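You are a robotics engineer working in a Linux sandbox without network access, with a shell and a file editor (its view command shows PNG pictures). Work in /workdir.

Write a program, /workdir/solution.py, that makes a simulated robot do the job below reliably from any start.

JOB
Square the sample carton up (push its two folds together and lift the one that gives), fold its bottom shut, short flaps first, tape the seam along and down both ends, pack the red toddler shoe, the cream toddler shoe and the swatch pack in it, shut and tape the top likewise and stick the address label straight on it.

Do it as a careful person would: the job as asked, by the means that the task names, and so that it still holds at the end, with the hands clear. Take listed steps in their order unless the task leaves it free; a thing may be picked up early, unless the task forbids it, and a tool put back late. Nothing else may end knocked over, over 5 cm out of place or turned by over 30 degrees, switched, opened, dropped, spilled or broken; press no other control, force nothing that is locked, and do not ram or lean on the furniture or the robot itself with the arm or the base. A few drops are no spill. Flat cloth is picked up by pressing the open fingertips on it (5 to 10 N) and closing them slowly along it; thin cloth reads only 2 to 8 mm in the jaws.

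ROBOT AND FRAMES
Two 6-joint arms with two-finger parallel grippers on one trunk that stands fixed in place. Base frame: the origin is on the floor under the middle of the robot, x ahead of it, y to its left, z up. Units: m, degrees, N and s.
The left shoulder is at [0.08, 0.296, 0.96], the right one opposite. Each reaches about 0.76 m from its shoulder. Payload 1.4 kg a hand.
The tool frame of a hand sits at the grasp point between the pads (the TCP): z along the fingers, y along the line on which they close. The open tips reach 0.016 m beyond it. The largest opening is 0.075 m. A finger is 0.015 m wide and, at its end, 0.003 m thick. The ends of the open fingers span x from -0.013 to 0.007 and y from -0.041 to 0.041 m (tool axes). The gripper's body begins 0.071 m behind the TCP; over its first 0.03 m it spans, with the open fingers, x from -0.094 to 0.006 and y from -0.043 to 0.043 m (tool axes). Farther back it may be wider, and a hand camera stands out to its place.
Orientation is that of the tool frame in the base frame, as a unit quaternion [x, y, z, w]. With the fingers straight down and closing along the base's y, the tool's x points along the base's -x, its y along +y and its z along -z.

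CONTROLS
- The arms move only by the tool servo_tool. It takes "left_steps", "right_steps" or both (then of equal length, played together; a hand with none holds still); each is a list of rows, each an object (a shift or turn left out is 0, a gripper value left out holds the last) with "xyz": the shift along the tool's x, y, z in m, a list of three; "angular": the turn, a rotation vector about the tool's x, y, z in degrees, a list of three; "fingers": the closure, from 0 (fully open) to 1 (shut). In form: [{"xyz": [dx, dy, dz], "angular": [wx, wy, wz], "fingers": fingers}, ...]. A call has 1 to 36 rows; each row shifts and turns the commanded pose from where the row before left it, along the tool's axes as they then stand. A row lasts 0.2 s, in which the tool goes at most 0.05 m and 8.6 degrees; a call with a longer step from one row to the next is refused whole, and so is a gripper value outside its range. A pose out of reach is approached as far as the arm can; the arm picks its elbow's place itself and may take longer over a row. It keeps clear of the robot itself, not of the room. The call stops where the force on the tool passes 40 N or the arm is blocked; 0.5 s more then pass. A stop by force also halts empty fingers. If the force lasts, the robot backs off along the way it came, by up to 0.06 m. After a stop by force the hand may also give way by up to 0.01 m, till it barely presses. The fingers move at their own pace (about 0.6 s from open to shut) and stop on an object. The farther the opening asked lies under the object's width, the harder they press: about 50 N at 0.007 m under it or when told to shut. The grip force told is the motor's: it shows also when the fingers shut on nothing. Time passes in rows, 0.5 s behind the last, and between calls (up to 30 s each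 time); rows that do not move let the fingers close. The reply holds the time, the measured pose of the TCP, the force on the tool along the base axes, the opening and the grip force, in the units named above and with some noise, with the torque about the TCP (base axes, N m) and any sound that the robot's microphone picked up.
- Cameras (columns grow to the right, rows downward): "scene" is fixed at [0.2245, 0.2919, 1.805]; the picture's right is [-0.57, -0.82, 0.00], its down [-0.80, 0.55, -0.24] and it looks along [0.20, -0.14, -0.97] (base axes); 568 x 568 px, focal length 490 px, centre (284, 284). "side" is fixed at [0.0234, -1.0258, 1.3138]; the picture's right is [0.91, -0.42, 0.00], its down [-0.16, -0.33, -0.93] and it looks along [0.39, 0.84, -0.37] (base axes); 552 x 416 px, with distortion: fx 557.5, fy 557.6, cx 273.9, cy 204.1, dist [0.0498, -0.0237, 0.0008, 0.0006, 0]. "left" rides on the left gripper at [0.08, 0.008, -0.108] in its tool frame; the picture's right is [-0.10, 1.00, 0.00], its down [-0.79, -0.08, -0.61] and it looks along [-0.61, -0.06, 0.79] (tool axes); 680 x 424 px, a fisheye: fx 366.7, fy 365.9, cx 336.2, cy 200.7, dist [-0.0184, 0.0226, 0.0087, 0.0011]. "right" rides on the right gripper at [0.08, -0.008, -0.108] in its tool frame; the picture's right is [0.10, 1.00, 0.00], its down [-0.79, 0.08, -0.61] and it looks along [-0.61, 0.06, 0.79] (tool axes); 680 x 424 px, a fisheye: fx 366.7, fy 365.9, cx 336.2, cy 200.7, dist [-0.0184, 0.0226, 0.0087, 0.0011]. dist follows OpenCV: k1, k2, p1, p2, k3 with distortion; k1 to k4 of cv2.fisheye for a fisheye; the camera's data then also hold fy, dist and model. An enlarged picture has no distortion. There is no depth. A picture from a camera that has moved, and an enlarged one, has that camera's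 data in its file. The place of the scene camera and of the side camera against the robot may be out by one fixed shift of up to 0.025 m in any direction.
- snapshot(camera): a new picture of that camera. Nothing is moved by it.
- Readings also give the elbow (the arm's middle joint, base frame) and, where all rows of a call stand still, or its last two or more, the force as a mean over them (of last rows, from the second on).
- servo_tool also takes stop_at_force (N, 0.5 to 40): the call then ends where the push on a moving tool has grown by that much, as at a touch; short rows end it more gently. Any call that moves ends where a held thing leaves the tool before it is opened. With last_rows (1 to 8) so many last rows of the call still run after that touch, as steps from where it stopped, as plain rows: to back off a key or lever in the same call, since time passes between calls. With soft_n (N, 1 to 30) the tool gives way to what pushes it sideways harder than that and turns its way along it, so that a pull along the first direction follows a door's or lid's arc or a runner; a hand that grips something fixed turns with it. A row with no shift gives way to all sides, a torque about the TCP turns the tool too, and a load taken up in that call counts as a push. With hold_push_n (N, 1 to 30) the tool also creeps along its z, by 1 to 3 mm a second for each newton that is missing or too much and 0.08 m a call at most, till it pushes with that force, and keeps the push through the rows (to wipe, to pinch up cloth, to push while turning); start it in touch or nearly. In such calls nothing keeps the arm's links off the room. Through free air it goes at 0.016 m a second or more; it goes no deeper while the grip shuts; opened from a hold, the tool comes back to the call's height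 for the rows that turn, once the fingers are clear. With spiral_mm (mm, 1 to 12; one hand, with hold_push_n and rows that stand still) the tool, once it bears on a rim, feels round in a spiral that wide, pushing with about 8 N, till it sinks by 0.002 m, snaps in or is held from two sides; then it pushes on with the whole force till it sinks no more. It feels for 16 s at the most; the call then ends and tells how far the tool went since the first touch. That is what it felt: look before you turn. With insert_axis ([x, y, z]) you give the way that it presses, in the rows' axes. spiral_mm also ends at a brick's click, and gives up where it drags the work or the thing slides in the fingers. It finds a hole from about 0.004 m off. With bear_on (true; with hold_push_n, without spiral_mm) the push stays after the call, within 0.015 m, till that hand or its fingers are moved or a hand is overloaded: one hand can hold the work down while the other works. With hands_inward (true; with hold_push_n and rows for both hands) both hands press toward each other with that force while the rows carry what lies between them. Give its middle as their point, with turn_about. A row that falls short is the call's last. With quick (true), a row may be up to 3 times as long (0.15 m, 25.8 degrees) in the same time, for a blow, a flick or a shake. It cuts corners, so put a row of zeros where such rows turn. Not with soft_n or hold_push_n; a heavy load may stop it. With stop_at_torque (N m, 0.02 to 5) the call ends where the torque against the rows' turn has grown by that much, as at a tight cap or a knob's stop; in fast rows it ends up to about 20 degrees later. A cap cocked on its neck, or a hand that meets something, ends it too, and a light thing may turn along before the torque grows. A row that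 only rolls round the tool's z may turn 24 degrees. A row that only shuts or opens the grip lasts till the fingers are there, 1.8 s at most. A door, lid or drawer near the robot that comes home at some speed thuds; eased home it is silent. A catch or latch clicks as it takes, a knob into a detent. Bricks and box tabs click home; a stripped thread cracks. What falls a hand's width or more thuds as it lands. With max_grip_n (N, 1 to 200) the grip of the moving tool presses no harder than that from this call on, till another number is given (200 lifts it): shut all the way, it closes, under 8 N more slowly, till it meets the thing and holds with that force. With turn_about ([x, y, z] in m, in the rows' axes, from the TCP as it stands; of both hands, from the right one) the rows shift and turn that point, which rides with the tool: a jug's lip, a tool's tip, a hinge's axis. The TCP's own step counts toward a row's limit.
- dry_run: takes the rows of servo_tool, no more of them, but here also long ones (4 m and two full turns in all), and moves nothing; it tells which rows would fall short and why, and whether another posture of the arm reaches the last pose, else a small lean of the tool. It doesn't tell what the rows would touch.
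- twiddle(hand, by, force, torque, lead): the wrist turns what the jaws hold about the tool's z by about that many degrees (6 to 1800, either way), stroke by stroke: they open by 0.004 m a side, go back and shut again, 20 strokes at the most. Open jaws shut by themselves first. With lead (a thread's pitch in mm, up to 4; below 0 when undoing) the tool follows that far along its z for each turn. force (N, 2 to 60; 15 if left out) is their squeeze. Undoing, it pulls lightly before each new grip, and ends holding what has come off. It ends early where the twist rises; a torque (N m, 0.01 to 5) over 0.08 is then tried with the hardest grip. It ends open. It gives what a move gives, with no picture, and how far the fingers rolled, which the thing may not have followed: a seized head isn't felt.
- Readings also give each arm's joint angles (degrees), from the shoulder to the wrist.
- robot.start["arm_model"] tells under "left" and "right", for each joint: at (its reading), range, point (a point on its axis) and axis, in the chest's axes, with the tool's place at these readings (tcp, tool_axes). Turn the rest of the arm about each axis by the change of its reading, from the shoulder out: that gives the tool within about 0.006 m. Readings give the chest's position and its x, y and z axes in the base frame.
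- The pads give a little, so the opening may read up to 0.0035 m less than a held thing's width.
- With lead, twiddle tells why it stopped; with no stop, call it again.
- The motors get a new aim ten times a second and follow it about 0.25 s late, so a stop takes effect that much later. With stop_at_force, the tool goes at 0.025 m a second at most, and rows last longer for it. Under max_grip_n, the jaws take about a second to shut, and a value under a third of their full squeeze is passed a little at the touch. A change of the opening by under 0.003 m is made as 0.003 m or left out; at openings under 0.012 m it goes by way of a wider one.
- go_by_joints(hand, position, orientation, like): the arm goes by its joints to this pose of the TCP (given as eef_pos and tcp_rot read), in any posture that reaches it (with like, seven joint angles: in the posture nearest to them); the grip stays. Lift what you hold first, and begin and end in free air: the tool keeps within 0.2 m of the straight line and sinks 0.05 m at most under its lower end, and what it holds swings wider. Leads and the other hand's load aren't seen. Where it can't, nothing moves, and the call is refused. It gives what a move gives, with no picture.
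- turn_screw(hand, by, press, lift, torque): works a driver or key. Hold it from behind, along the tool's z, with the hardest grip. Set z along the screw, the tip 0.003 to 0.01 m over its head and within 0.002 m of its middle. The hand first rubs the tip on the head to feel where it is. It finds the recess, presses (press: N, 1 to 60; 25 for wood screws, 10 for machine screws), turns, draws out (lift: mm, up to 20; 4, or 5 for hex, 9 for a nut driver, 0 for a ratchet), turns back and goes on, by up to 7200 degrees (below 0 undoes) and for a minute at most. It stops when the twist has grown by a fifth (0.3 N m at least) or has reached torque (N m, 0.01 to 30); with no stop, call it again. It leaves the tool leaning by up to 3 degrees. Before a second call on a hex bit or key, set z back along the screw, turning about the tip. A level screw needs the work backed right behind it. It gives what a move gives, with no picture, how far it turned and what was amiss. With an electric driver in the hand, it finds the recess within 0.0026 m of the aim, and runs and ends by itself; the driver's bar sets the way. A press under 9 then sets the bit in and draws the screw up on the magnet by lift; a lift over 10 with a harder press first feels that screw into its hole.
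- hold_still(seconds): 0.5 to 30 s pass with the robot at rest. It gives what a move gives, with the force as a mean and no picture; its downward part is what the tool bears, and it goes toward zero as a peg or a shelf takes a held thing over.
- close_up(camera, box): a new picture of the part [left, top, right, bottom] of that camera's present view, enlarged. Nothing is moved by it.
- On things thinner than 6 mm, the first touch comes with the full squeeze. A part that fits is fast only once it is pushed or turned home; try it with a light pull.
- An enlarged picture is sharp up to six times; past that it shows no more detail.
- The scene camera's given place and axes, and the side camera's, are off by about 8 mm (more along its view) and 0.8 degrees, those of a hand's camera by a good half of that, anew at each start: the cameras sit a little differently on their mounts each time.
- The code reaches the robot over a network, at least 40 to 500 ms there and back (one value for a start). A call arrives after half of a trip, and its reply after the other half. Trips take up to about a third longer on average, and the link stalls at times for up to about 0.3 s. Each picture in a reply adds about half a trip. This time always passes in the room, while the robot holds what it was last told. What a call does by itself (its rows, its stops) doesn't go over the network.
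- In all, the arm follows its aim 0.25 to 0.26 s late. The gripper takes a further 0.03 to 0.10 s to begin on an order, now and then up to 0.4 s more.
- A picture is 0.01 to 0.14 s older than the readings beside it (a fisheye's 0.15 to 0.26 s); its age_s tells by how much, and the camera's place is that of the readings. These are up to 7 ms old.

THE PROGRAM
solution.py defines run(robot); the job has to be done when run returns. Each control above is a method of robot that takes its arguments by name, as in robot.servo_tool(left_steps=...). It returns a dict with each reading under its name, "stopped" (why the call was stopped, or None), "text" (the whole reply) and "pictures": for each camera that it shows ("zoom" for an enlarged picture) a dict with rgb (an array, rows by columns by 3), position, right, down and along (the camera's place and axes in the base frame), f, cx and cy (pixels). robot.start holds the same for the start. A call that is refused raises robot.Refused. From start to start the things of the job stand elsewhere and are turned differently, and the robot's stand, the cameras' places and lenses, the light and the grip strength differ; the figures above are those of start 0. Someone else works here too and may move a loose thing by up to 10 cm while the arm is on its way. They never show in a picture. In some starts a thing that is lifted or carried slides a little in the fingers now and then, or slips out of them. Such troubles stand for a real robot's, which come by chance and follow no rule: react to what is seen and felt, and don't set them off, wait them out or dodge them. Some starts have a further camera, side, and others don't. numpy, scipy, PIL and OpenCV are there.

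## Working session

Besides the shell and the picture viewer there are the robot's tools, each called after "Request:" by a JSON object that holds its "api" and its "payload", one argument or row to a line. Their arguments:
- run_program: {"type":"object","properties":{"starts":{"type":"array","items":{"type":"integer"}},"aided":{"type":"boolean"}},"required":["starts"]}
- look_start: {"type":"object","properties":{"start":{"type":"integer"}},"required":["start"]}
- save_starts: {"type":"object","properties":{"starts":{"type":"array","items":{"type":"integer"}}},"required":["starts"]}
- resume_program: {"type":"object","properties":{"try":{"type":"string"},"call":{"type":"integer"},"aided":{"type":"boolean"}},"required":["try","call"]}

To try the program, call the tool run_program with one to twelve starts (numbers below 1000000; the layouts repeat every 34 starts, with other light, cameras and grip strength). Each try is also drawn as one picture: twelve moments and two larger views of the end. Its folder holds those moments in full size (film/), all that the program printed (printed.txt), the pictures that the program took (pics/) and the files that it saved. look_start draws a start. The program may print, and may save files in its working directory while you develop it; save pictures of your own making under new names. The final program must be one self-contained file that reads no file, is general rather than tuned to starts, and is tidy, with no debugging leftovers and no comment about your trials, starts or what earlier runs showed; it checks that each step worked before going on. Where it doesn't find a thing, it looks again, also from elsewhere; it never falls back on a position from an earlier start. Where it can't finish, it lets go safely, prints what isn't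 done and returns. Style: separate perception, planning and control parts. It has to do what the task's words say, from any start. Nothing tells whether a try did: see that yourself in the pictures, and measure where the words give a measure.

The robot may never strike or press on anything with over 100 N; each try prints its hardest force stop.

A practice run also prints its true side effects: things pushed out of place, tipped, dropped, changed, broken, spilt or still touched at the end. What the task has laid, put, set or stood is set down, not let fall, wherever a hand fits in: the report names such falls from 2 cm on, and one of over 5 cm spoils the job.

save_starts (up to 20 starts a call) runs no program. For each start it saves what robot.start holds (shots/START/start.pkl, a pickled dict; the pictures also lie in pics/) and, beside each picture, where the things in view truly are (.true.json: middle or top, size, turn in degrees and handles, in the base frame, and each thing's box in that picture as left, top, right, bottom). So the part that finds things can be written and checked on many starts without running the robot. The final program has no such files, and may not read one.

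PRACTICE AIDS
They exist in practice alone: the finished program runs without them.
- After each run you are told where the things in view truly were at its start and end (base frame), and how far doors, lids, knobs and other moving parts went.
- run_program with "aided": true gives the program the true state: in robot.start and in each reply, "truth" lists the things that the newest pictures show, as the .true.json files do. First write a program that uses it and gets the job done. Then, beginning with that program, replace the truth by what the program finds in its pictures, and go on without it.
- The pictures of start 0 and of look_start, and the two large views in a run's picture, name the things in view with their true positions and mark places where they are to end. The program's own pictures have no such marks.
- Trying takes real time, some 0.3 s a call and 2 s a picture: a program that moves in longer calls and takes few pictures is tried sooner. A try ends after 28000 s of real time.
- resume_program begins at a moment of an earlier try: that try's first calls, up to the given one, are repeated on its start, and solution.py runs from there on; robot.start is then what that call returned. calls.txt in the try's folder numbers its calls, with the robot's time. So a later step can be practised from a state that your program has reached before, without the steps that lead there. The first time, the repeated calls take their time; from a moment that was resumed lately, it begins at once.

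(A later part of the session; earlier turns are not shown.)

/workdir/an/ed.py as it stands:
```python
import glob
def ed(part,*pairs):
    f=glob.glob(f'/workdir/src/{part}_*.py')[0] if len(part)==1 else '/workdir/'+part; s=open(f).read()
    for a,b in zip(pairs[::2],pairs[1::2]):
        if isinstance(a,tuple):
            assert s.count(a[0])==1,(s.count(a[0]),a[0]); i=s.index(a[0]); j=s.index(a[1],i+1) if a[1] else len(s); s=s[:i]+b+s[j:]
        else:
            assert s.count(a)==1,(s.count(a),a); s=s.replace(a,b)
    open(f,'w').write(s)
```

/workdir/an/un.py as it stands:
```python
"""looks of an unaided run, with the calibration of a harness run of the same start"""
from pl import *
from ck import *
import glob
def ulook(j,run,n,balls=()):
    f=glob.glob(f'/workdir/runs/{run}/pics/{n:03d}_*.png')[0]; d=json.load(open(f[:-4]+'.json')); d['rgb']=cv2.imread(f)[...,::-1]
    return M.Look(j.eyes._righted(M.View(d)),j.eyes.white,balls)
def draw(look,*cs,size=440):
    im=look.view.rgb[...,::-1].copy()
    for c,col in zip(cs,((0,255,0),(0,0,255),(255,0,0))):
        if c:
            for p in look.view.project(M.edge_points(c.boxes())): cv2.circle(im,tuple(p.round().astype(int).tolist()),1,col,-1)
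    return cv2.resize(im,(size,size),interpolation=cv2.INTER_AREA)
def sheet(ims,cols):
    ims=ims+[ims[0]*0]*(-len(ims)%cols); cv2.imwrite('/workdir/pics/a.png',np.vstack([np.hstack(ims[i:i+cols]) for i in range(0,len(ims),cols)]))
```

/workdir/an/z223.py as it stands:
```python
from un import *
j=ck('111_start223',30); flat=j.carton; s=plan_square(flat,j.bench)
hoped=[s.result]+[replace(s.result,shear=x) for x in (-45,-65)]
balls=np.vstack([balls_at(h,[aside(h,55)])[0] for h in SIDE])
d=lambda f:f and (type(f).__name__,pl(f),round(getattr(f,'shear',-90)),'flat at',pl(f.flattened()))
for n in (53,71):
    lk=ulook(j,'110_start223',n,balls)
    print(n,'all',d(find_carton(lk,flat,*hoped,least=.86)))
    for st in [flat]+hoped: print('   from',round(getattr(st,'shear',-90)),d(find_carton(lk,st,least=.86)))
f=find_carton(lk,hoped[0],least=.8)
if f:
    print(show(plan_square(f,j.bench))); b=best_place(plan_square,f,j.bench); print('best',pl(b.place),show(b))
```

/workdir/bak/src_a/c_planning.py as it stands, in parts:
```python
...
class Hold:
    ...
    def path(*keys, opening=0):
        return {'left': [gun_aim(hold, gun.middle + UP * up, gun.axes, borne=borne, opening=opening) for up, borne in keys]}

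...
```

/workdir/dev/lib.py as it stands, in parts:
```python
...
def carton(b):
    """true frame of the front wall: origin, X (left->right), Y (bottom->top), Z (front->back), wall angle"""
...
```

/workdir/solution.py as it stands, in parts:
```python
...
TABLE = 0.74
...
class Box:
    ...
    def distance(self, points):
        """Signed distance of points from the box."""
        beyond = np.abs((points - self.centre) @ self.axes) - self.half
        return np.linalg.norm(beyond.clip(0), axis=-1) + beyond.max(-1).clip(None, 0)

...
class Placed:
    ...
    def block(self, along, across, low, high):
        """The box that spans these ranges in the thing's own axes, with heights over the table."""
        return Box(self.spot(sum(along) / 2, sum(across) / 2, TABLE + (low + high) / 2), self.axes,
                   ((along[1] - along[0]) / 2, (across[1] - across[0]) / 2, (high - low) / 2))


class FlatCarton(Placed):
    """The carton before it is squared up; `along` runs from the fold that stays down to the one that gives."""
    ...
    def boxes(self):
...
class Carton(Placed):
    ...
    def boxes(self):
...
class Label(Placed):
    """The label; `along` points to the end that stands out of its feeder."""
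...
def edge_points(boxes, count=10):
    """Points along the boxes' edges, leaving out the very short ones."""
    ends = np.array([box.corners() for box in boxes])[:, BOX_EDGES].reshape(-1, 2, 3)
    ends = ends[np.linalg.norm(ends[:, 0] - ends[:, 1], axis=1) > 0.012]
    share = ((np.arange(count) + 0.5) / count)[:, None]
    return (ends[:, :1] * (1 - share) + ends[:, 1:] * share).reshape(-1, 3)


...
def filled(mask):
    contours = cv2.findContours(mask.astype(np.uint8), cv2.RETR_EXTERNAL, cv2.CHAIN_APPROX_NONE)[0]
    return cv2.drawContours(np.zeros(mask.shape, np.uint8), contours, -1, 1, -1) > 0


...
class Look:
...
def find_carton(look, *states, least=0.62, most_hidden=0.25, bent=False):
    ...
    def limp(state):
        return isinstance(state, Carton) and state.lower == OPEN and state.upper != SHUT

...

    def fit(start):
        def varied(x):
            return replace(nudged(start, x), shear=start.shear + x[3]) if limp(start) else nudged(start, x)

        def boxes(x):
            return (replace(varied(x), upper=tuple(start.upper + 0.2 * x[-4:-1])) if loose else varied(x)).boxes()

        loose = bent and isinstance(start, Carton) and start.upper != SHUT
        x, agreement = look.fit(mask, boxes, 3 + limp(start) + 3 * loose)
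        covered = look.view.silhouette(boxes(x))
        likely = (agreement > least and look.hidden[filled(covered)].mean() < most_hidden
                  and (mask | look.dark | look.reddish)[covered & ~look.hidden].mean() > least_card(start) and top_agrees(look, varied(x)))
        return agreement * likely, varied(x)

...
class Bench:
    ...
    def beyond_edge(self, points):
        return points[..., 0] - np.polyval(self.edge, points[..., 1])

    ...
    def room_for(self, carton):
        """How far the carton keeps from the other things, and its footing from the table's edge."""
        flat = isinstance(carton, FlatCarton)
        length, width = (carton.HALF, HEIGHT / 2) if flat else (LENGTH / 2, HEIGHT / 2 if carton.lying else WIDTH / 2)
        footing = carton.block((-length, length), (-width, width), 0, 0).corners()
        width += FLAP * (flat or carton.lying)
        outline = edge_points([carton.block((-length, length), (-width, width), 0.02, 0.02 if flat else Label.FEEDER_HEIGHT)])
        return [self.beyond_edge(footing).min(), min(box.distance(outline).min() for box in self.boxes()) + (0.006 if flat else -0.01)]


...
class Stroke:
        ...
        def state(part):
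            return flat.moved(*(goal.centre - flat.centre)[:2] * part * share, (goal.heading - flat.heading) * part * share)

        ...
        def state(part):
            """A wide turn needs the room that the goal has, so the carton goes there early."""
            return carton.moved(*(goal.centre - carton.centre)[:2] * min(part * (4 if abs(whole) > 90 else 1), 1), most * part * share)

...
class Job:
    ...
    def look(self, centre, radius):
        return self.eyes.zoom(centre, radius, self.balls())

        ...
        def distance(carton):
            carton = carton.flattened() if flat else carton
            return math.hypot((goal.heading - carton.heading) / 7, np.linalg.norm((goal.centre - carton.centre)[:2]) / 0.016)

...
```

```bash
cd /workdir/an; python3 - <<'EOF'
from ed import ed
ed('b',
'''    def fit(start):
        def varied(x):''','''    def mirrored(state):
        """A carton that lies nearly flat has the same outline as one folded the other way, which its creases do not allow."""
        return limp(state) and state.lying and state.shear > 50

    def fit(start):
        def varied(x):''',
'''likely = (agreement > least and look.hidden[filled(covered)].mean() < most_hidden
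''','''likely = (agreement > least and look.hidden[filled(covered)].mean() < most_hidden and not mirrored(varied(x))
''')
ed('c',
'''        outline = edge_points([carton.block((-length, length), (-width, width), 0.02, 0.02 if flat else Label.FEEDER_HEIGHT)])
        return [self.beyond_edge(footing).min(), min(box.distance(outline).min() for box in self.boxes()) + (0.006 if flat else -0.01)]
''','''        covered = edge_points([carton.block((-long, long), (-wide, wide), 0.02, 0.02 if flat else Label.FEEDER_HEIGHT)
                               for long, wide in ((length, width), (0.6 * length, width / 3))])
        return [self.beyond_edge(footing).min(), min(box.distance(covered).min() for box in self.boxes()) + (0.006 if flat else -0.01)]
''')
EOF
cat >> z223.py <<'EOF'
print('room at the bad goal',np.round(j.bench.room_for(FlatCarton(np.array([.44,-.27,TABLE]),-80)),3))
EOF
python3 z223.py; python3 fake2.py 3 19 8 20; cd ..; cat src/[a-e]_*.py > solution.py; python3 an/lint.py; rm -rf bak/src_c24b; cp -r src bak/src_c24b
python3 - <<'EOF'
import glob,os
for s in (221,223): print(s,[int(os.path.basename(f)[:3]) for f in sorted(glob.glob(f'/workdir/runs/110_start{s}/pics/*.png')) if int(os.path.basename(f)[:3])>(500 if s==221 else 340)])
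EOF
```

```text
53 all ('FlatCarton', '(0.44 -0.06 -115)', -90, 'flat at', '(0.44 -0.06 -115)')
   from -90 ('FlatCarton', '(0.44 -0.06 -115)', -90, 'flat at', '(0.44 -0.06 -115)')
   from 0 ('Carton', '(0.44 -0.06 -115)', -84, 'flat at', '(0.44 -0.06 -115)')
   from -45 ('Carton', '(0.44 -0.06 -115)', -84, 'flat at', '(0.44 -0.06 -115)')
   from -65 ('Carton', '(0.44 -0.06 -115)', -84, 'flat at', '(0.44 -0.06 -115)')
71 all ('FlatCarton', '(0.47 -0.08 -115)', -90, 'flat at', '(0.47 -0.08 -115)')
   from -90 ('FlatCarton', '(0.47 -0.08 -115)', -90, 'flat at', '(0.47 -0.08 -115)')
   from 0 ('Carton', '(0.47 -0.07 -115)', -84, 'flat at', '(0.47 -0.08 -115)')
   from -45 ('Carton', '(0.47 -0.07 -115)', -84, 'flat at', '(0.47 -0.08 -115)')
   from -65 ('Carton', '(0.47 -0.07 -115)', -84, 'flat at', '(0.47 -0.08 -115)')
0.3  
best (0.43 -0.08 -105) 0.0  
room at the bad goal [ 0.113 -0.014]
3 cpu 46 calls 374 t 1284 
19 cpu 43 calls 368 t 1264 
8 cpu 90 calls 360 t 1265 14: [strain 1.3] [high lab 1.06]
20 cpu 70 calls 368 t 1270 8: [edge -46] [edge -45] 9: [strain 1.0] 14: [high lab 1.02]
Counter({130: 74, 140: 11, 150: 1}) 2984
221 [507, 508, 517, 526, 529, 547, 568, 590, 591, 594, 605, 607, 617, 624, 626]
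223 [341, 348, 358, 367, 370, 390, 412, 413, 422, 431, 434, 443, 445, 468, 470, 478, 487, 496, 498, 508, 517, 519, 529, 532, 534, 544, 546, 556, 558, 569, 578, 579, 580, 589, 602, 605, 606, 608, 616, 630, 651, 652, 659, 668, 678, 680, 697, 719, 720, 722, 737, 739, 742, 754, 760, 762, 764]
```

Request:
{"api": "run_program", "payload": {
  "starts": [230,231,232,233,234,235,236,237,238,239,240,257]
}}

```text
start 230: the program ran to its end; ended at 1501 s after 555 calls; force stops 1, the hardest at 42 N; side effects: none; picture: runs/112_start230/film.png
truly, at the start (base frame, m): toddler shoe middle [0.341, 0.263, 0.762], turned -6.0 degrees; sample carton inside top [0.356, -0.049, 0.828], turned -109.0 degrees; toddler shoe middle [0.379, 0.355, 0.763], turned 152.0 degrees; swatch pack middle [0.582, 0.318, 0.752], turned -162.0 degrees; address label middle [0.399, -0.448, 0.815], turned -100.0 degrees; sample carton front bottom flap middle [0.309, -0.033, 0.742], turned to 0.0 degrees (shut 90.0, open 0.0); sample carton left bottom flap middle [0.325, -0.001, 0.749], turned to 0.0 degrees (shut 90.0, open 0.0); sample carton back bottom flap middle [0.254, -0.194, 0.752], turned to 0.0 degrees (shut 90.0, open 0.0); sample carton left wall middle [0.409, -0.031, 0.749], turned to 2.0 degrees (shut 90.0, open 0.0); sample carton right bottom flap middle [0.246, -0.228, 0.745], turned to -0.0 degrees (shut 90.0, open 0.0); sample carton back wall middle [0.342, -0.224, 0.752], turned to 178.0 degrees (shut 90.0, open 0.0); sample carton right wall middle [0.331, -0.258, 0.745], turned to 2.0 degrees (shut 90.0, open 0.0); red tape gun middle [0.429, 0.132, 0.769], turned 3.0 degrees; sample carton left top flap middle [0.494, -0.06, 0.749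], turned to 0.0 degrees (shut 90.0, open 0.0); sample carton front top flap middle [0.487, -0.094, 0.742], turned to 0.0 degrees (shut 90.0, open 0.0); sample carton back top flap middle [0.431, -0.255, 0.752], turned to 0.0 degrees (shut 90.0, open 0.0)
truly, at the end (base frame, m): sample carton middle [0.335, -0.096, 0.792], turned 57.0 degrees; toddler shoe middle [0.39, -0.083, 0.768], turned 55.0 degrees; sample carton inside top [0.408, -0.143, 0.748], turned 57.0 degrees; toddler shoe middle [0.44, -0.14, 0.768], turned -116.0 degrees; swatch pack middle [0.362, -0.208, 0.76], turned 59.0 degrees; address label middle [0.374, -0.121, 0.845], turned -31.0 degrees; label feeder middle [0.425, -0.452, 0.777], turned -100.0 degrees; sample carton left wall middle [0.341, -0.247, 0.792], turned to 91.0 degrees (shut 90.0, open 0.0); cream jar middle [0.169, -0.818, 0.763], turned -97.0 degrees; sample carton left top flap middle [0.365, -0.211, 0.839], turned to 89.9 degrees (shut 90.0, open 0.0); buffing brush middle [0.242, -0.862, 0.761], turned -93.0 degrees
truly, parts that move: sample carton front bottom flap turns from 90 (shut) to 0 (open) degrees: 0 at the start, 0 to 90.7 on the way, 90 at the end; sample carton left bottom flap turns from 90 (shut) to 0 (open) degrees: 0 at the start, 0 to 156.4 on the way, 89.7 at the end; sample carton back bottom flap turns from 90 (shut) to 0 (open) degrees: 0 at the start, -7 to 90.7 on the way, 90 at the end; sample carton left wall turns from 90 (shut) to 0 (open) degrees: 2 at the start, 2 to 135 on the way, 91 at the end; sample carton right bottom flap turns from 90 (shut) to 0 (open) degrees: -0 at the start, -0 to 162 on the way, 89.7 at the end; sample carton back wall turns from 90 (shut) to 0 (open) degrees: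 178 at the start, 45 to 178 on the way, 89 at the end; sample carton right wall turns from 90 (shut) to 0 (open) degrees: 2 at the start, 2 to 135 on the way, 91 at the end; sample carton left top flap turns from 90 (shut) to 0 (open) degrees: 0 at the start, -1.8 to 115.5 on the way, 89.9 at the end
Trying again: stopped in row 14 (right hand): the force on the tool passed its limit at 42 N (the readings are from after the stop); the commanded pose is now the measured one.
The carton is packed, taped and labelled.

start 231: the program ran to its end; ended at 2177 s after 739 calls; force stops 0; side effects: none; picture: runs/112_start231/film.png
truly, at the start (base frame, m): sample carton middle [0.443, 0.054, 0.742], turned -80.0 degrees; toddler shoe middle [0.359, 0.35, 0.762], turned 5.0 degrees; sample carton inside top [0.399, 0.047, 0.828], turned -80.0 degrees; toddler shoe middle [0.312, 0.502, 0.763], turned 77.0 degrees; swatch pack middle [0.59, 0.419, 0.752], turned -163.0 degrees; address label middle [0.479, -0.322, 0.815], turned -87.0 degrees; red tape gun middle [0.448, 0.237, 0.769], turned 13.0 degrees; label feeder middle [0.505, -0.321, 0.777], turned -87.0 degrees; sample carton left wall middle [0.437, 0.089, 0.749], turned to 2.0 degrees (shut 90.0, open 0.0); sample carton left bottom flap middle [0.349, 0.073, 0.749], turned to 0.0 degrees (shut 90.0, open 0.0); sample carton left top flap middle [0.526, 0.105, 0.749], turned to 0.0 degrees (shut 90.0, open 0.0); sample carton front bottom flap middle [0.351, 0.038, 0.742], turned to 0.0 degrees (shut 90.0, open 0.0); sample carton back bottom flap middle [0.381, -0.129, 0.752], turned to 0.0 degrees (shut 90.0, open 0.0); sample carton front top flap middle [0.536, 0.071, 0.742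], turned to 0.0 degrees (shut 90.0, open 0.0); sample carton back wall middle [0.473, -0.113, 0.752], turned to 178.0 degrees (shut 90.0, open 0.0); cream jar middle [0.346, -0.742, 0.763], turned -87.0 degrees
truly, at the end (base frame, m): sample carton middle [0.326, -0.041, 0.792], turned 56.0 degrees; toddler shoe middle [0.388, -0.029, 0.768], turned 58.0 degrees; sample carton inside top [0.398, -0.089, 0.748], turned 56.0 degrees; toddler shoe middle [0.442, -0.065, 0.769], turned 58.0 degrees; swatch pack middle [0.346, -0.15, 0.76], turned 52.0 degrees; address label middle [0.366, -0.066, 0.845], turned -32.0 degrees; cream jar middle [0.346, -0.742, 0.763], turned -87.0 degrees; sample carton left wall middle [0.33, -0.191, 0.792], turned to 90.1 degrees (shut 90.0, open 0.0); sample carton left top flap middle [0.354, -0.155, 0.839], turned to 89.9 degrees (shut 90.0, open 0.0); cream jar middle [0.349, -0.822, 0.763], turned -87.0 degrees; buffing brush middle [0.424, -0.774, 0.761], turned -83.0 degrees
truly, parts that move: sample carton left wall turns from 90 (shut) to 0 (open) degrees: 2 at the start, 2 to 135 on the way, 90.1 at the end; sample carton left bottom flap turns from 90 (shut) to 0 (open) degrees: 0 at the start, 0 to 157.1 on the way, 89.7 at the end; sample carton left top flap turns from 90 (shut) to 0 (open) degrees: 0 at the start, -0.1 to 115.6 on the way, 89.9 at the end; sample carton front bottom flap turns from 90 (shut) to 0 (open) degrees: 0 at the start, -0.8 to 90.4 on the way, 90 at the end; sample carton back bottom flap turns from 90 (shut) to 0 (open) degrees: 0 at the start, -5.6 to 90.5 on the way, 90 at the end; sample carton front top flap turns from 90 (shut) to 0 (open) degrees: 0 at the start, 0 to 90.3 on the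 way, 89.9 at the end; sample carton back wall turns from 90 (shut) to 0 (open) degrees: 178 at the start, 45 to 178 on the way, 89.9 at the end; sample carton back top flap turns from 90 (shut) to 0 (open) degrees: 0 at the start, -2.7 to 90.3 on the way, 90.1 at the end
Trying again: the fingertips lost the folds.
Trying again: what the fingers held has left them.
Trying again: a flap does not go down.
Trying again: a flap does not go down.
Trying again: what the fingers held has left them.
Trying again: the tape does not cover the seam.
Trying again: what the fingers held has left them.
Trying again: what the fingers held has left them.
The carton is packed, taped and labelled.

start 232: the program ran to its end; ended at 1454 s after 535 calls; force stops 0; side effects: none; picture: runs/112_start232/film.png
truly, at the start (base frame, m): sample carton middle [0.499, 0.077, 0.742], turned -84.0 degrees; toddler shoe middle [0.365, 0.424, 0.762], turned -171.0 degrees; sample carton inside top [0.454, 0.072, 0.828], turned -84.0 degrees; toddler shoe middle [0.415, 0.541, 0.763], turned -136.0 degrees; swatch pack middle [0.571, 0.497, 0.752], turned -94.0 degrees; address label middle [0.352, -0.316, 0.815], turned -72.0 degrees; label feeder middle [0.377, -0.308, 0.777], turned -72.0 degrees; red tape gun middle [0.439, 0.264, 0.769], turned 16.0 degrees; sample carton left bottom flap middle [0.405, 0.102, 0.749], turned to 0.0 degrees (shut 90.0, open 0.0); sample carton left wall middle [0.495, 0.112, 0.749], turned to 2.0 degrees (shut 90.0, open 0.0); sample carton front bottom flap middle [0.405, 0.066, 0.742], turned to 0.0 degrees (shut 90.0, open 0.0); sample carton right bottom flap middle [0.432, -0.137, 0.745], turned to -0.0 degrees (shut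 90.0, open 0.0); sample carton back bottom flap middle [0.424, -0.103, 0.752], turned to 0.0 degrees (shut 90.0, open 0.0); sample carton left top flap middle [0.584, 0.122, 0.749], turned to 0.0 degrees (shut 90.0, open 0.0); cream jar middle [0.353, -0.706, 0.763], turned -86.0 degrees; sample carton front top flap middle [0.592, 0.087, 0.742], turned to 0.0 degrees (shut 90.0, open 0.0)
truly, at the end (base frame, m): sample carton middle [0.41, -0.054, 0.792], turned 70.0 degrees; toddler shoe middle [0.475, -0.036, 0.768], turned -109.0 degrees; sample carton inside top [0.491, -0.083, 0.748], turned 70.0 degrees; toddler shoe middle [0.536, -0.044, 0.768], turned -108.0 degrees; swatch pack middle [0.471, -0.157, 0.76], turned 72.0 degrees; address label middle [0.459, -0.068, 0.845], turned -20.0 degrees; cream jar middle [0.353, -0.706, 0.763], turned -86.0 degrees; label feeder middle [0.377, -0.308, 0.777], turned -72.0 degrees; cream jar middle [0.359, -0.786, 0.763], turned -86.0 degrees; buffing brush middle [0.432, -0.736, 0.761], turned -82.0 degrees
truly, parts that move: sample carton left bottom flap turns from 90 (shut) to 0 (open) degrees: 0 at the start, 0 to 157 on the way, 89.7 at the end; sample carton left wall turns from 90 (shut) to 0 (open) degrees: 2 at the start, 2 to 135 on the way, 87.8 at the end; sample carton front bottom flap turns from 90 (shut) to 0 (open) degrees: 0 at the start, 0 to 90.5 on the way, 90 at the end; sample carton right bottom flap turns from 90 (shut) to 0 (open) degrees: -0 at the start, -0 to 163.5 on the way, 89.7 at the end; sample carton back bottom flap turns from 90 (shut) to 0 (open) degrees: 0 at the start, -5.5 to 90.6 on the way, 90 at the end; sample carton left top flap turns from 90 (shut) to 0 (open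) degrees: 0 at the start, -0.9 to 113.1 on the way, 90 at the end; sample carton front top flap turns from 90 (shut) to 0 (open) degrees: 0 at the start, -0.8 to 90.3 on the way, 90.2 at the end; sample carton back wall turns from 90 (shut) to 0 (open) degrees: 178 at the start, 45 to 178 on the way, 92.2 at the end
The carton is packed, taped and labelled.

start 233: the program ran to its end; ended at 1881 s after 698 calls; force stops 0; side effects: none; picture: runs/112_start233/film.png
truly, at the start (base frame, m): sample carton middle [0.423, -0.052, 0.742], turned -77.0 degrees; toddler shoe middle [0.294, 0.316, 0.762], turned 15.0 degrees; sample carton inside top [0.379, -0.062, 0.828], turned -77.0 degrees; toddler shoe middle [0.335, 0.434, 0.763], turned 160.0 degrees; swatch pack middle [0.483, 0.403, 0.752], turned -76.0 degrees; address label middle [0.475, -0.404, 0.815], turned -74.0 degrees; sample carton right bottom flap middle [0.38, -0.272, 0.745], turned to -0.0 degrees (shut 90.0, open 0.0); label feeder middle [0.5, -0.397, 0.777], turned -74.0 degrees; sample carton back bottom flap middle [0.368, -0.238, 0.752], turned to 0.0 degrees (shut 90.0, open 0.0); red tape gun middle [0.417, 0.173, 0.769], turned 12.0 degrees; sample carton back wall middle [0.46, -0.218, 0.752], turned to 178.0 degrees (shut 90.0, open 0.0); sample carton left wall middle [0.415, -0.018, 0.749], turned to 2.0 degrees (shut 90.0, open 0.0); sample carton left bottom flap middle [0.327, -0.037, 0.749], turned to 0.0 degrees (shut 90.0, open 0.0); sample carton right top flap middle [0.555, -0.232, 0.745], turned to -0.0 degrees (shut 90.0, open 0.0); sample carton back top flap middle [0.552, -0.197, 0.752], turned to 0.0 degrees (shut 90.0, open 0.0);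 sample carton left top flap middle [0.503, 0.002, 0.749], turned to 0.0 degrees (shut 90.0, open 0.0)
truly, at the end (base frame, m): sample carton middle [0.317, -0.057, 0.792], turned 57.0 degrees; toddler shoe middle [0.377, -0.041, 0.768], turned 62.0 degrees; sample carton inside top [0.389, -0.104, 0.748], turned 57.0 degrees; toddler shoe middle [0.441, -0.081, 0.768], turned -123.0 degrees; swatch pack middle [0.343, -0.167, 0.76], turned -120.0 degrees; address label middle [0.36, -0.076, 0.845], turned -33.0 degrees; cream jar middle [0.33, -0.798, 0.763], turned -86.0 degrees; sample carton left wall middle [0.324, -0.205, 0.792], turned to 88.7 degrees (shut 90.0, open 0.0); label feeder middle [0.499, -0.397, 0.777], turned -73.0 degrees; sample carton left top flap middle [0.347, -0.168, 0.839], turned to 89.9 degrees (shut 90.0, open 0.0)
truly, parts that move: sample carton right bottom flap turns from 90 (shut) to 0 (open) degrees: -0 at the start, -0 to 162.6 on the way, 89.7 at the end; sample carton back bottom flap turns from 90 (shut) to 0 (open) degrees: 0 at the start, -5.3 to 90.7 on the way, 90 at the end; sample carton back wall turns from 90 (shut) to 0 (open) degrees: 178 at the start, 45 to 178 on the way, 91.3 at the end; sample carton left wall turns from 90 (shut) to 0 (open) degrees: 2 at the start, 2 to 135 on the way, 88.7 at the end; sample carton left bottom flap turns from 90 (shut) to 0 (open) degrees: 0 at the start, 0 to 152.6 on the way, 89.7 at the end; sample carton right top flap turns from 90 (shut) to 0 (open) degrees: -0 at the start, -1.1 to 110.5 on the way, 89.9 at the end; sample carton back top flap turns from 90 (shut) to 0 (open) degrees: 0 at the start, -1.5 to 90.3 on the way, 90.2 at the end; sample carton left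 top flap turns from 90 (shut) to 0 (open) degrees: 0 at the start, -1.3 to 115.2 on the way, 89.9 at the end
Trying again: what the fingers held has left them.
Trying again: the swatch pack does not go in.
Trying again: what the fingers held has left them.
Trying again: the fingers missed the cream shoe.
Trying again: a flap does not go down.
Trying again: what the fingers held has left them.
The carton is packed, taped and labelled.

start 234: the program ran to its end; ended at 1484 s after 558 calls; force stops 0; side effects: none; picture: runs/112_start234/film.png
truly, at the start (base frame, m): sample carton middle [0.451, -0.054, 0.742], turned -100.0 degrees; toddler shoe middle [0.351, 0.468, 0.762], turned 89.0 degrees; sample carton inside top [0.407, -0.047, 0.828], turned -100.0 degrees; toddler shoe middle [0.613, 0.461, 0.763], turned -174.0 degrees; swatch pack middle [0.645, 0.339, 0.752], turned 78.0 degrees; address label middle [0.349, -0.441, 0.815], turned -104.0 degrees; label feeder middle [0.374, -0.447, 0.777], turned -104.0 degrees; sample carton right bottom flap middle [0.326, -0.241, 0.745], turned to -0.0 degrees (shut 90.0, open 0.0); sample carton right wall middle [0.415, -0.256, 0.745], turned to 2.0 degrees (shut 90.0, open 0.0); sample carton back bottom flap middle [0.329, -0.205, 0.752], turned to 0.0 degrees (shut 90.0, open 0.0); sample carton back wall middle [0.421, -0.222, 0.752], turned to 178.0 degrees (shut 90.0, open 0.0); sample carton back top flap middle [0.514, -0.238, 0.752], turned to 0.0 degrees (shut 90.0, open 0.0); cream jar middle [0.342, -0.806, 0.763], turned -89.0 degrees
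truly, at the end (base frame, m): sample carton middle [0.411, -0.141, 0.792], turned 115.0 degrees; toddler shoe middle [0.449, -0.091, 0.768], turned -61.0 degrees; sample carton inside top [0.49, -0.105, 0.748], turned 115.0 degrees; toddler shoe middle [0.49, -0.06, 0.768], turned -70.0 degrees; swatch pack middle [0.529, -0.173, 0.76], turned -65.0 degrees; address label middle [0.449, -0.121, 0.845], turned 26.0 degrees; label feeder middle [0.374, -0.447, 0.777], turned -104.0 degrees; cream jar middle [0.342, -0.806, 0.763], turned -89.0 degrees
truly, parts that move: sample carton right bottom flap turns from 90 (shut) to 0 (open) degrees: -0 at the start, -0 to 162.6 on the way, 89.7 at the end; sample carton right wall turns from 90 (shut) to 0 (open) degrees: 2 at the start, 2 to 135 on the way, 87.7 at the end; sample carton back bottom flap turns from 90 (shut) to 0 (open) degrees: 0 at the start, -5.9 to 90.8 on the way, 90 at the end; sample carton back wall turns from 90 (shut) to 0 (open) degrees: 178 at the start, 45 to 178 on the way, 92.3 at the end; sample carton back top flap turns from 90 (shut) to 0 (open) degrees: 0 at the start, -2.4 to 90.3 on the way, 90.1 at the end; sample carton left bottom flap turns from 90 (shut) to 0 (open) degrees: 0 at the start, 0 to 149.5 on the way, 89.7 at the end; sample carton front bottom flap turns from 90 (shut) to 0 (open) degrees: 0 at the start, -0.8 to 90.8 on the way, 90 at the end; sample carton left wall turns from 90 (shut) to 0 (open) degrees: 2 at the start, 2 to 135 on the way, 87.7 at the end
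The carton is packed, taped and labelled.

start 235: the program ran to its end; ended at 1530 s after 537 calls; force stops 0; side effects: none; picture: runs/112_start235/film.png
truly, at the start (base frame, m): sample carton middle [0.456, -0.044, 0.742], turned -101.0 degrees; toddler shoe middle [0.406, 0.334, 0.762], turned -8.0 degrees; sample carton inside top [0.413, -0.036, 0.828], turned -101.0 degrees; toddler shoe middle [0.682, 0.405, 0.763], turned -156.0 degrees; swatch pack middle [0.449, 0.512, 0.752], turned 17.0 degrees; address label middle [0.491, -0.445, 0.815], turned -73.0 degrees; sample carton right bottom flap middle [0.33, -0.229, 0.745], turned to -0.0 degrees (shut 90.0, open 0.0); label feeder middle [0.516, -0.438, 0.777], turned -73.0 degrees; sample carton right wall middle [0.419, -0.246, 0.745], turned to 2.0 degrees (shut 90.0, open 0.0); sample carton back bottom flap middle [0.333, -0.194, 0.752], turned to 0.0 degrees (shut 90.0, open 0.0); sample carton back wall middle [0.425, -0.211, 0.752], turned to 178.0 degrees (shut 90.0, open 0.0); sample carton back top flap middle [0.517, -0.228, 0.752], turned to 0.0 degrees (shut 90.0, open 0.0); cream jar middle [0.306, -0.783, 0.763], turned -92.0 degrees
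truly, at the end (base frame, m): sample carton middle [0.369, -0.052, 0.792], turned 62.0 degrees; toddler shoe middle [0.431, -0.042, 0.768], turned 58.0 degrees; sample carton inside top [0.446, -0.093, 0.748], turned 62.0 degrees; toddler shoe middle [0.482, -0.082, 0.779], turned -121.0 degrees; swatch pack middle [0.413, -0.164, 0.76], turned -116.0 degrees; address label middle [0.411, -0.084, 0.845], turned -28.0 degrees; cream jar middle [0.306, -0.783, 0.763], turned -92.0 degrees; label feeder middle [0.516, -0.438, 0.777], turned -73.0 degrees; sample carton left wall middle [0.389, -0.199, 0.792], turned to 89.3 degrees (shut 90.0, open 0.0); buffing brush middle [0.382, -0.821, 0.761], turned -88.0 degrees
truly, parts that move: sample carton right bottom flap turns from 90 (shut) to 0 (open) degrees: -0 at the start, -0 to 161.5 on the way, 89.7 at the end; sample carton right wall turns from 90 (shut) to 0 (open) degrees: 2 at the start, 2 to 135 on the way, 89.3 at the end; sample carton back bottom flap turns from 90 (shut) to 0 (open) degrees: 0 at the start, -5.4 to 91 on the way, 90 at the end; sample carton back wall turns from 90 (shut) to 0 (open) degrees: 178 at the start, 45 to 178 on the way, 90.7 at the end; sample carton back top flap turns from 90 (shut) to 0 (open) degrees: 0 at the start, -4.2 to 90.3 on the way, 90.2 at the end; sample carton left bottom flap turns from 90 (shut) to 0 (open) degrees: 0 at the start, 0 to 164.7 on the way, 89.7 at the end; sample carton front bottom flap turns from 90 (shut) to 0 (open) degrees: 0 at the start, 0 to 90.8 on the way, 90 at the end; sample carton left wall turns from 90 (shut) to 0 (open) degrees: 2 at the start, 2 to 135 on the way, 89.3 at the end
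The carton is packed, taped and labelled.

start 236: the program ran to its end; ended at 1416 s after 534 calls; force stops 0; side effects: none; picture: runs/112_start236/film.png
truly, at the start (base frame, m): sample carton middle [0.43, -0.009, 0.742], turned -66.0 degrees; toddler shoe middle [0.463, 0.355, 0.762], turned 17.0 degrees; sample carton inside top [0.389, -0.027, 0.828], turned -66.0 degrees; toddler shoe middle [0.309, 0.363, 0.763], turned -65.0 degrees; swatch pack middle [0.423, 0.454, 0.752], turned -6.0 degrees; address label middle [0.488, -0.436, 0.815], turned -47.0 degrees; sample carton left bottom flap middle [0.333, -0.013, 0.749], turned to 0.0 degrees (shut 90.0, open 0.0); sample carton front bottom flap middle [0.344, -0.047, 0.742], turned to 0.0 degrees (shut 90.0, open 0.0); sample carton left wall middle [0.416, 0.023, 0.749], turned to 2.0 degrees (shut 90.0, open 0.0); sample carton back bottom flap middle [0.412, -0.202, 0.752], turned to 0.0 degrees (shut 90.0, open 0.0); red tape gun middle [0.455, 0.186, 0.769], turned 15.0 degrees; sample carton right bottom flap middle [0.43, -0.233, 0.745], turned to -0.0 degrees (shut 90.0, open 0.0); sample carton left top flap middle [0.498, 0.059, 0.749], turned to 0.0 degrees (shut 90.0, open 0.0); sample carton back wall middle [0.498, -0.164, 0.752], turned to 178.0 degrees (shut 90.0, open 0.0); sample carton front top flap middle [0.516, 0.029, 0.742], turned to 0.0 degrees (shut 90.0, open 0.0); sample carton right wall middle [0.512, -0.197, 0.745], turned to 2.0 degrees (shut 90.0, open 0.0)
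truly, at the end (base frame, m): sample carton middle [0.356, -0.034, 0.792], turned 53.0 degrees; toddler shoe middle [0.416, -0.025, 0.768], turned 55.0 degrees; sample carton inside top [0.426, -0.086, 0.748], turned 53.0 degrees; toddler shoe middle [0.47, -0.067, 0.768], turned -125.0 degrees; swatch pack middle [0.376, -0.146, 0.76], turned -122.0 degrees; address label middle [0.393, -0.065, 0.845], turned -37.0 degrees; label feeder middle [0.507, -0.418, 0.777], turned -47.0 degrees; cream jar middle [0.394, -0.797, 0.763], turned -85.0 degrees; sample carton left wall middle [0.354, -0.182, 0.792], turned to 88.9 degrees (shut 90.0, open 0.0)
truly, parts that move: sample carton left bottom flap turns from 90 (shut) to 0 (open) degrees: 0 at the start, 0 to 156.6 on the way, 89.7 at the end; sample carton front bottom flap turns from 90 (shut) to 0 (open) degrees: 0 at the start, 0 to 90.7 on the way, 90 at the end; sample carton left wall turns from 90 (shut) to 0 (open) degrees: 2 at the start, 2 to 135 on the way, 88.9 at the end; sample carton back bottom flap turns from 90 (shut) to 0 (open) degrees: 0 at the start, -3.3 to 90.6 on the way, 90 at the end; sample carton right bottom flap turns from 90 (shut) to 0 (open) degrees: -0 at the start, -0 to 161.3 on the way, 89.7 at the end; sample carton left top flap turns from 90 (shut) to 0 (open) degrees: 0 at the start, 0 to 113.8 on the way, 89.9 at the end; sample carton back wall turns from 90 (shut) to 0 (open) degrees: 178 at the start, 45 to 178 on the way, 91.1 at the end; sample carton front top flap turns from 90 (shut) to 0 (open) degrees: 0 at the start, 0 to 90.3 on the way, 90.1 at the end
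Trying again: a flap does not go down.
The carton is packed, taped and labelled.

start 237: the program ran to its end; ended at 1657 s after 591 calls; force stops 0; side effects: none; picture: runs/112_start237/film.png
truly, at the start (base frame, m): toddler shoe middle [0.411, 0.28, 0.762], turned -3.0 degrees; sample carton inside top [0.409, -0.027, 0.828], turned -95.0 degrees; toddler shoe middle [0.394, 0.431, 0.763], turned 3.0 degrees; swatch pack middle [0.647, 0.357, 0.752], turned 126.0 degrees; address label middle [0.384, -0.416, 0.815], turned -95.0 degrees; label feeder middle [0.41, -0.418, 0.777], turned -95.0 degrees; sample carton right bottom flap middle [0.345, -0.227, 0.745], turned to -0.0 degrees (shut 90.0, open 0.0); sample carton back bottom flap middle [0.345, -0.191, 0.752], turned to 0.0 degrees (shut 90.0, open 0.0); sample carton right wall middle [0.435, -0.235, 0.745], turned to 2.0 degrees (shut 90.0, open 0.0); sample carton back wall middle [0.438, -0.2, 0.752], turned to 178.0 degrees (shut 90.0, open 0.0); sample carton back top flap middle [0.532, -0.208, 0.752], turned to 0.0 degrees (shut 90.0, open 0.0); cream jar middle [0.252, -0.801, 0.763], turned -95.0 degrees
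truly, at the end (base frame, m): sample carton middle [0.463, -0.051, 0.792], turned 85.0 degrees; toddler shoe middle [0.516, -0.021, 0.769], turned 82.0 degrees; sample carton inside top [0.55, -0.058, 0.748], turned 85.0 degrees; toddler shoe middle [0.579, -0.022, 0.779], turned 84.0 degrees; swatch pack middle [0.545, -0.126, 0.76], turned 87.0 degrees; address label middle [0.506, -0.045, 0.845], turned 2.0 degrees; label feeder middle [0.41, -0.418, 0.777], turned -95.0 degrees; cream jar middle [0.252, -0.801, 0.763], turned -95.0 degrees; buffing brush middle [0.326, -0.842, 0.761], turned -91.0 degrees; cream jar middle [0.245, -0.88, 0.763], turned -95.0 degrees
truly, parts that move: sample carton right bottom flap turns from 90 (shut) to 0 (open) degrees: -0 at the start, -0 to 166.5 on the way, 89.7 at the end; sample carton back bottom flap turns from 90 (shut) to 0 (open) degrees: 0 at the start, -5.4 to 90.7 on the way, 90 at the end; sample carton right wall turns from 90 (shut) to 0 (open) degrees: 2 at the start, 2 to 135 on the way, 87.8 at the end; sample carton back wall turns from 90 (shut) to 0 (open) degrees: 178 at the start, 45 to 178 on the way, 92.2 at the end; sample carton back top flap turns from 90 (shut) to 0 (open) degrees: 0 at the start, -3.2 to 90.3 on the way, 90.1 at the end; sample carton left bottom flap turns from 90 (shut) to 0 (open) degrees: 0 at the start, 0 to 154.3 on the way, 89.7 at the end; sample carton front bottom flap turns from 90 (shut) to 0 (open) degrees: 0 at the start, 0 to 90.9 on the way, 90 at the end; sample carton left wall turns from 90 (shut) to 0 (open) degrees: 2 at the start, 2 to 135 on the way, 87.8 at the end
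Trying again: the fingers missed the cream shoe.
The carton is packed, taped and labelled.

start 238: the program ran to its end; ended at 1622 s after 600 calls; force stops 1, the hardest at 40 N; side effects: none; picture: runs/112_start238/film.png
truly, at the start (base frame, m): toddler shoe middle [0.398, 0.37, 0.762], turned 8.0 degrees; sample carton inside top [0.455, 0.069, 0.828], turned -84.0 degrees; toddler shoe middle [0.404, 0.509, 0.763], turned 98.0 degrees; swatch pack middle [0.49, 0.474, 0.752], turned -108.0 degrees; address label middle [0.504, -0.318, 0.815], turned -84.0 degrees; label feeder middle [0.53, -0.316, 0.777], turned -84.0 degrees; sample carton right bottom flap middle [0.43, -0.14, 0.745], turned to -0.0 degrees (shut 90.0, open 0.0); sample carton back bottom flap middle [0.423, -0.105, 0.752], turned to 0.0 degrees (shut 90.0, open 0.0); sample carton right wall middle [0.52, -0.131, 0.745], turned to 2.0 degrees (shut 90.0, open 0.0); sample carton back wall middle [0.516, -0.096, 0.752], turned to 178.0 degrees (shut 90.0, open 0.0); cream jar middle [0.448, -0.721, 0.763], turned -84.0 degrees
truly, at the end (base frame, m): sample carton middle [0.402, -0.02, 0.792], turned 73.0 degrees; toddler shoe middle [0.462, 0.003, 0.768], turned 69.0 degrees; sample carton inside top [0.485, -0.046, 0.748], turned 73.0 degrees; toddler shoe middle [0.528, -0.014, 0.768], turned -104.0 degrees; swatch pack middle [0.464, -0.122, 0.76], turned 75.0 degrees; address label middle [0.449, -0.04, 0.845], turned -15.0 degrees; cream jar middle [0.448, -0.721, 0.763], turned -84.0 degrees
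truly, parts that move: sample carton right bottom flap turns from 90 (shut) to 0 (open) degrees: -0 at the start, -0.1 to 163.2 on the way, 89.7 at the end; sample carton back bottom flap turns from 90 (shut) to 0 (open) degrees: 0 at the start, -2.8 to 90.7 on the way, 90 at the end; sample carton right wall turns from 90 (shut) to 0 (open) degrees: 2 at the start, 2 to 135 on the way, 88.7 at the end; sample carton back wall turns from 90 (shut) to 0 (open) degrees: 178 at the start, 45 to 178 on the way, 91.3 at the end; sample carton left bottom flap turns from 90 (shut) to 0 (open) degrees: 0 at the start, -0.1 to 155.8 on the way, 89.7 at the end; sample carton front bottom flap turns from 90 (shut) to 0 (open) degrees: 0 at the start, 0 to 90.5 on the way, 90 at the end; sample carton left wall turns from 90 (shut) to 0 (open) degrees: 2 at the start, 2 to 135 on the way, 88.7 at the end; sample carton left top flap turns from 90 (shut) to 0 (open) degrees: 0 at the start, -0.6 to 113.5 on the way, 89.9 at the end
Trying again: stopped in row 27 (left hand): the force on the tool passed its limit at 40 N (the readings are from after the stop); the commanded pose is now the measured one.
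The carton is packed, taped and labelled.

start 239: the program ran to its end; ended at 1329 s after 468 calls; force stops 0; side effects: none; picture: runs/112_start239/film.png
truly, at the start (base frame, m): toddler shoe middle [0.366, 0.262, 0.762], turned -2.0 degrees; sample carton inside top [0.425, -0.1, 0.828], turned -112.0 degrees; toddler shoe middle [0.345, 0.365, 0.763], turned 159.0 degrees; swatch pack middle [0.547, 0.306, 0.752], turned -155.0 degrees; address label middle [0.267, -0.503, 0.815], turned -83.0 degrees; label feeder middle [0.293, -0.5, 0.777], turned -83.0 degrees; red tape gun middle [0.432, 0.109, 0.769], turned 4.0 degrees; sample carton right bottom flap middle [0.306, -0.273, 0.745], turned to -0.0 degrees (shut 90.0, open 0.0); sample carton right wall middle [0.39, -0.307, 0.745], turned to 2.0 degrees (shut 90.0, open 0.0); sample carton back bottom flap middle [0.316, -0.239, 0.752], turned to 0.0 degrees (shut 90.0, open 0.0); sample carton back wall middle [0.403, -0.274, 0.752], turned to 178.0 degrees (shut 90.0, open 0.0); sample carton left bottom flap middle [0.396, -0.051, 0.749], turned to 0.0 degrees (shut 90.0, open 0.0); sample carton right top flap middle [0.473, -0.341, 0.745], turned to -0.0 degrees (shut 90.0, open 0.0); sample carton front bottom flap middle [0.379, -0.082, 0.742], turned to 0.0 degrees (shut 90.0, open 0.0); sample carton back top flap middle [0.49, -0.309, 0.752], turned to 0.0 degrees (shut 90.0, open 0.0); sample carton left wall middle [0.479, -0.084, 0.749], turned to 2.0 degrees (shut 90.0, open 0.0)
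truly, at the end (base frame, m): sample carton middle [0.467, -0.266, 0.792], turned -114.0 degrees; toddler shoe middle [0.405, -0.285, 0.768], turned -115.0 degrees; sample carton inside top [0.388, -0.231, 0.748], turned -114.0 degrees; toddler shoe middle [0.343, -0.255, 0.768], turned 68.0 degrees; swatch pack middle [0.416, -0.157, 0.76], turned -112.0 degrees; address label middle [0.267, -0.503, 0.815], turned -83.0 degrees; label feeder middle [0.293, -0.5, 0.777], turned -83.0 degrees; sample carton right top flap middle [0.351, -0.31, 0.864], turned to 55.6 degrees (shut 90.0, open 0.0); sample carton right wall middle [0.337, -0.343, 0.792], turned to 89.0 degrees (shut 90.0, open 0.0); sample carton back top flap middle [0.307, -0.197, 0.886], turned to -0.6 degrees (shut 90.0, open 0.0); sample carton right bottom flap middle [0.354, -0.303, 0.745], turned to 89.8 degrees (shut 90.0, open 0.0); sample carton front top flap middle [0.468, -0.267, 0.886], turned to -1.5 degrees (shut 90.0, open 0.0); sample carton back wall middle [0.307, -0.197, 0.792], turned to 91.0 degrees (shut 90.0, open 0.0); cream jar middle [0.191, -0.845, 0.763], turned -96.0 degrees
truly, parts that move: sample carton right bottom flap turns from 90 (shut) to 0 (open) degrees: -0 at the start, -0 to 159.7 on the way, 89.8 at the end; sample carton right wall turns from 90 (shut) to 0 (open) degrees: 2 at the start, 2 to 135 on the way, 89 at the end; sample carton back bottom flap turns from 90 (shut) to 0 (open) degrees: 0 at the start, -4.2 to 90.7 on the way, 90.1 at the end; sample carton back wall turns from 90 (shut) to 0 (open) degrees: 178 at the start, 45 to 178 on the way, 91 at the end; sample carton left bottom flap turns from 90 (shut) to 0 (open) degrees: 0 at the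 start, 0 to 165.3 on the way, 89.8 at the end; sample carton right top flap turns from 90 (shut) to 0 (open) degrees: -0 at the start, -0 to 96 on the way, 55.6 at the end; sample carton front bottom flap turns from 90 (shut) to 0 (open) degrees: 0 at the start, 0 to 91 on the way, 90.1 at the end; sample carton back top flap turns from 90 (shut) to 0 (open) degrees: 0 at the start, -1.7 to 0.6 on the way, -0.6 at the end
Trying again: a flap does not go down.
Trying again: a flap does not go down.
Trying again: a flap does not go down.
Trying again: a flap does not go down.
Trying again: a flap does not go down.
Trying again: a flap does not go down.
Trying again: a flap does not go down.
Stopped: a flap does not go down. Not done: fold the long top flaps, tape the top, stick the label on, press the label down.

start 240: the program ran to its end; ended at 1563 s after 543 calls; force stops 0; side effects: none; picture: runs/112_start240/film.png
truly, at the start (base frame, m): sample carton middle [0.451, -0.072, 0.742], turned -89.0 degrees; toddler shoe middle [0.448, 0.265, 0.762], turned -1.0 degrees; sample carton inside top [0.406, -0.073, 0.828], turned -89.0 degrees; toddler shoe middle [0.413, 0.405, 0.763], turned 123.0 degrees; swatch pack middle [0.65, 0.284, 0.752], turned -148.0 degrees; address label middle [0.405, -0.438, 0.815], turned -103.0 degrees; sample carton front bottom flap middle [0.357, -0.073, 0.742], turned to 0.0 degrees (shut 90.0, open 0.0); sample carton left bottom flap middle [0.361, -0.038, 0.749], turned to 0.0 degrees (shut 90.0, open 0.0); sample carton back bottom flap middle [0.359, -0.243, 0.752], turned to 0.0 degrees (shut 90.0, open 0.0); sample carton left wall middle [0.451, -0.037, 0.749], turned to 2.0 degrees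 (shut 90.0, open 0.0); sample carton right bottom flap middle [0.363, -0.278, 0.745], turned to -0.0 degrees (shut 90.0, open 0.0); red tape gun middle [0.511, 0.14, 0.769], turned 8.0 degrees; sample carton back wall middle [0.452, -0.242, 0.752], turned to 178.0 degrees (shut 90.0, open 0.0); sample carton left top flap middle [0.54, -0.037, 0.749], turned to 0.0 degrees (shut 90.0, open 0.0); sample carton front top flap middle [0.545, -0.072, 0.742], turned to 0.0 degrees (shut 90.0, open 0.0); sample carton back top flap middle [0.546, -0.242, 0.752], turned to 0.0 degrees (shut 90.0, open 0.0)
truly, at the end (base frame, m): sample carton middle [0.407, -0.101, 0.792], turned 74.0 degrees; toddler shoe middle [0.468, -0.081, 0.768], turned 71.0 degrees; sample carton inside top [0.491, -0.125, 0.748], turned 74.0 degrees; toddler shoe middle [0.529, -0.101, 0.768], turned -104.0 degrees; swatch pack middle [0.474, -0.203, 0.76], turned 73.0 degrees; address label middle [0.454, -0.119, 0.845], turned -17.0 degrees; label feeder middle [0.431, -0.444, 0.777], turned -102.0 degrees; cream jar middle [0.336, -0.829, 0.763], turned -92.0 degrees
truly, parts that move: sample carton front bottom flap turns from 90 (shut) to 0 (open) degrees: 0 at the start, 0 to 90.7 on the way, 90 at the end; sample carton left bottom flap turns from 90 (shut) to 0 (open) degrees: 0 at the start, 0 to 152.5 on the way, 89.7 at the end; sample carton back bottom flap turns from 90 (shut) to 0 (open) degrees: 0 at the start, -5.4 to 90.7 on the way, 90 at the end; sample carton left wall turns from 90 (shut) to 0 (open) degrees: 2 at the start, 2 to 135 on the way, 89.5 at the end; sample carton right bottom flap turns from 90 (shut) to 0 (open) degrees: -0 at the start, -0 to 160.7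 on the way, 89.7 at the end; sample carton back wall turns from 90 (shut) to 0 (open) degrees: 178 at the start, 45 to 178 on the way, 90.5 at the end; sample carton left top flap turns from 90 (shut) to 0 (open) degrees: 0 at the start, -1 to 111.3 on the way, 89.9 at the end; sample carton front top flap turns from 90 (shut) to 0 (open) degrees: 0 at the start, 0 to 90.3 on the way, 90.1 at the end
The carton is packed, taped and labelled.

start 257: the program ran to its end; ended at 1518 s after 570 calls; force stops 0; side effects: none; picture: runs/112_start257/film.png
truly, at the start (base frame, m): toddler shoe middle [0.409, 0.349, 0.762], turned 2.0 degrees; sample carton inside top [0.442, 0.053, 0.828], turned -116.0 degrees; toddler shoe middle [0.435, 0.478, 0.763], turned -149.0 degrees; swatch pack middle [0.58, 0.446, 0.752], turned 51.0 degrees; address label middle [0.394, -0.404, 0.815], turned -66.0 degrees; sample carton back bottom flap middle [0.324, -0.079, 0.752], turned to 0.0 degrees (shut 90.0, open 0.0); sample carton right bottom flap middle [0.312, -0.112, 0.745], turned to -0.0 degrees (shut 90.0, open 0.0); sample carton back wall middle [0.408, -0.12, 0.752], turned to 178.0 degrees (shut 90.0, open 0.0); red tape gun middle [0.474, 0.222, 0.769], turned 6.0 degrees; sample carton front bottom flap middle [0.397, 0.074, 0.742], turned to 0.0 degrees (shut 90.0, open 0.0); sample carton left bottom flap middle [0.416, 0.104, 0.749], turned to 0.0 degrees (shut 90.0, open 0.0); sample carton back top flap middle [0.493, -0.16, 0.752], turned to 0.0 degrees (shut 90.0, open 0.0); sample carton left wall middle [0.497, 0.065, 0.749], turned to 2.0 degrees (shut 90.0, open 0.0); sample carton front top flap middle [0.566, -0.007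, 0.742], turned to 0.0 degrees (shut 90.0, open 0.0); sample carton left top flap middle [0.578, 0.026, 0.749], turned to 0.0 degrees (shut 90.0, open 0.0); label feeder middle [0.418, -0.394, 0.777], turned -66.0 degrees
truly, at the end (base frame, m): sample carton middle [0.317, -0.089, 0.792], turned 55.0 degrees; toddler shoe middle [0.387, -0.082, 0.768], turned 54.0 degrees; sample carton inside top [0.389, -0.139, 0.748], turned 55.0 degrees; toddler shoe middle [0.441, -0.121, 0.768], turned -127.0 degrees; swatch pack middle [0.343, -0.202, 0.76], turned -123.0 degrees; address label middle [0.377, -0.092, 0.845], turned -35.0 degrees; label feeder middle [0.418, -0.394, 0.777], turned -66.0 degrees; cream jar middle [0.3, -0.753, 0.763], turned -91.0 degrees; sample carton left wall middle [0.321, -0.236, 0.792], turned to 87.7 degrees (shut 90.0, open 0.0); sample carton left top flap middle [0.345, -0.2, 0.839], turned to 89.9 degrees (shut 90.0, open 0.0); buffing brush middle [0.376, -0.789, 0.761], turned -87.0 degrees; cream jar middle [0.298, -0.833, 0.763], turned -91.0 degrees
truly, parts that move: sample carton back bottom flap turns from 90 (shut) to 0 (open) degrees: 0 at the start, -4.3 to 90.4 on the way, 90 at the end; sample carton right bottom flap turns from 90 (shut) to 0 (open) degrees: -0 at the start, -0 to 157.2 on the way, 89.7 at the end; sample carton back wall turns from 90 (shut) to 0 (open) degrees: 178 at the start, 45 to 178 on the way, 92.3 at the end; sample carton front bottom flap turns from 90 (shut) to 0 (open) degrees: 0 at the start, 0 to 90.5 on the way, 90 at the end; sample carton left bottom flap turns from 90 (shut) to 0 (open) degrees: 0 at the start, 0 to 162 on the way, 89.7 at the end; sample carton back top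 flap turns from 90 (shut) to 0 (open) degrees: 0 at the start, -3.8 to 90.3 on the way, 90.2 at the end; sample carton left wall turns from 90 (shut) to 0 (open) degrees: 2 at the start, 2 to 135 on the way, 87.7 at the end; sample carton front top flap turns from 90 (shut) to 0 (open) degrees: 0 at the start, -1.3 to 90.3 on the way, 90.1 at the end
Trying again: a flap does not go down.
Trying again: a flap does not go down.
The carton is packed, taped and labelled.
```

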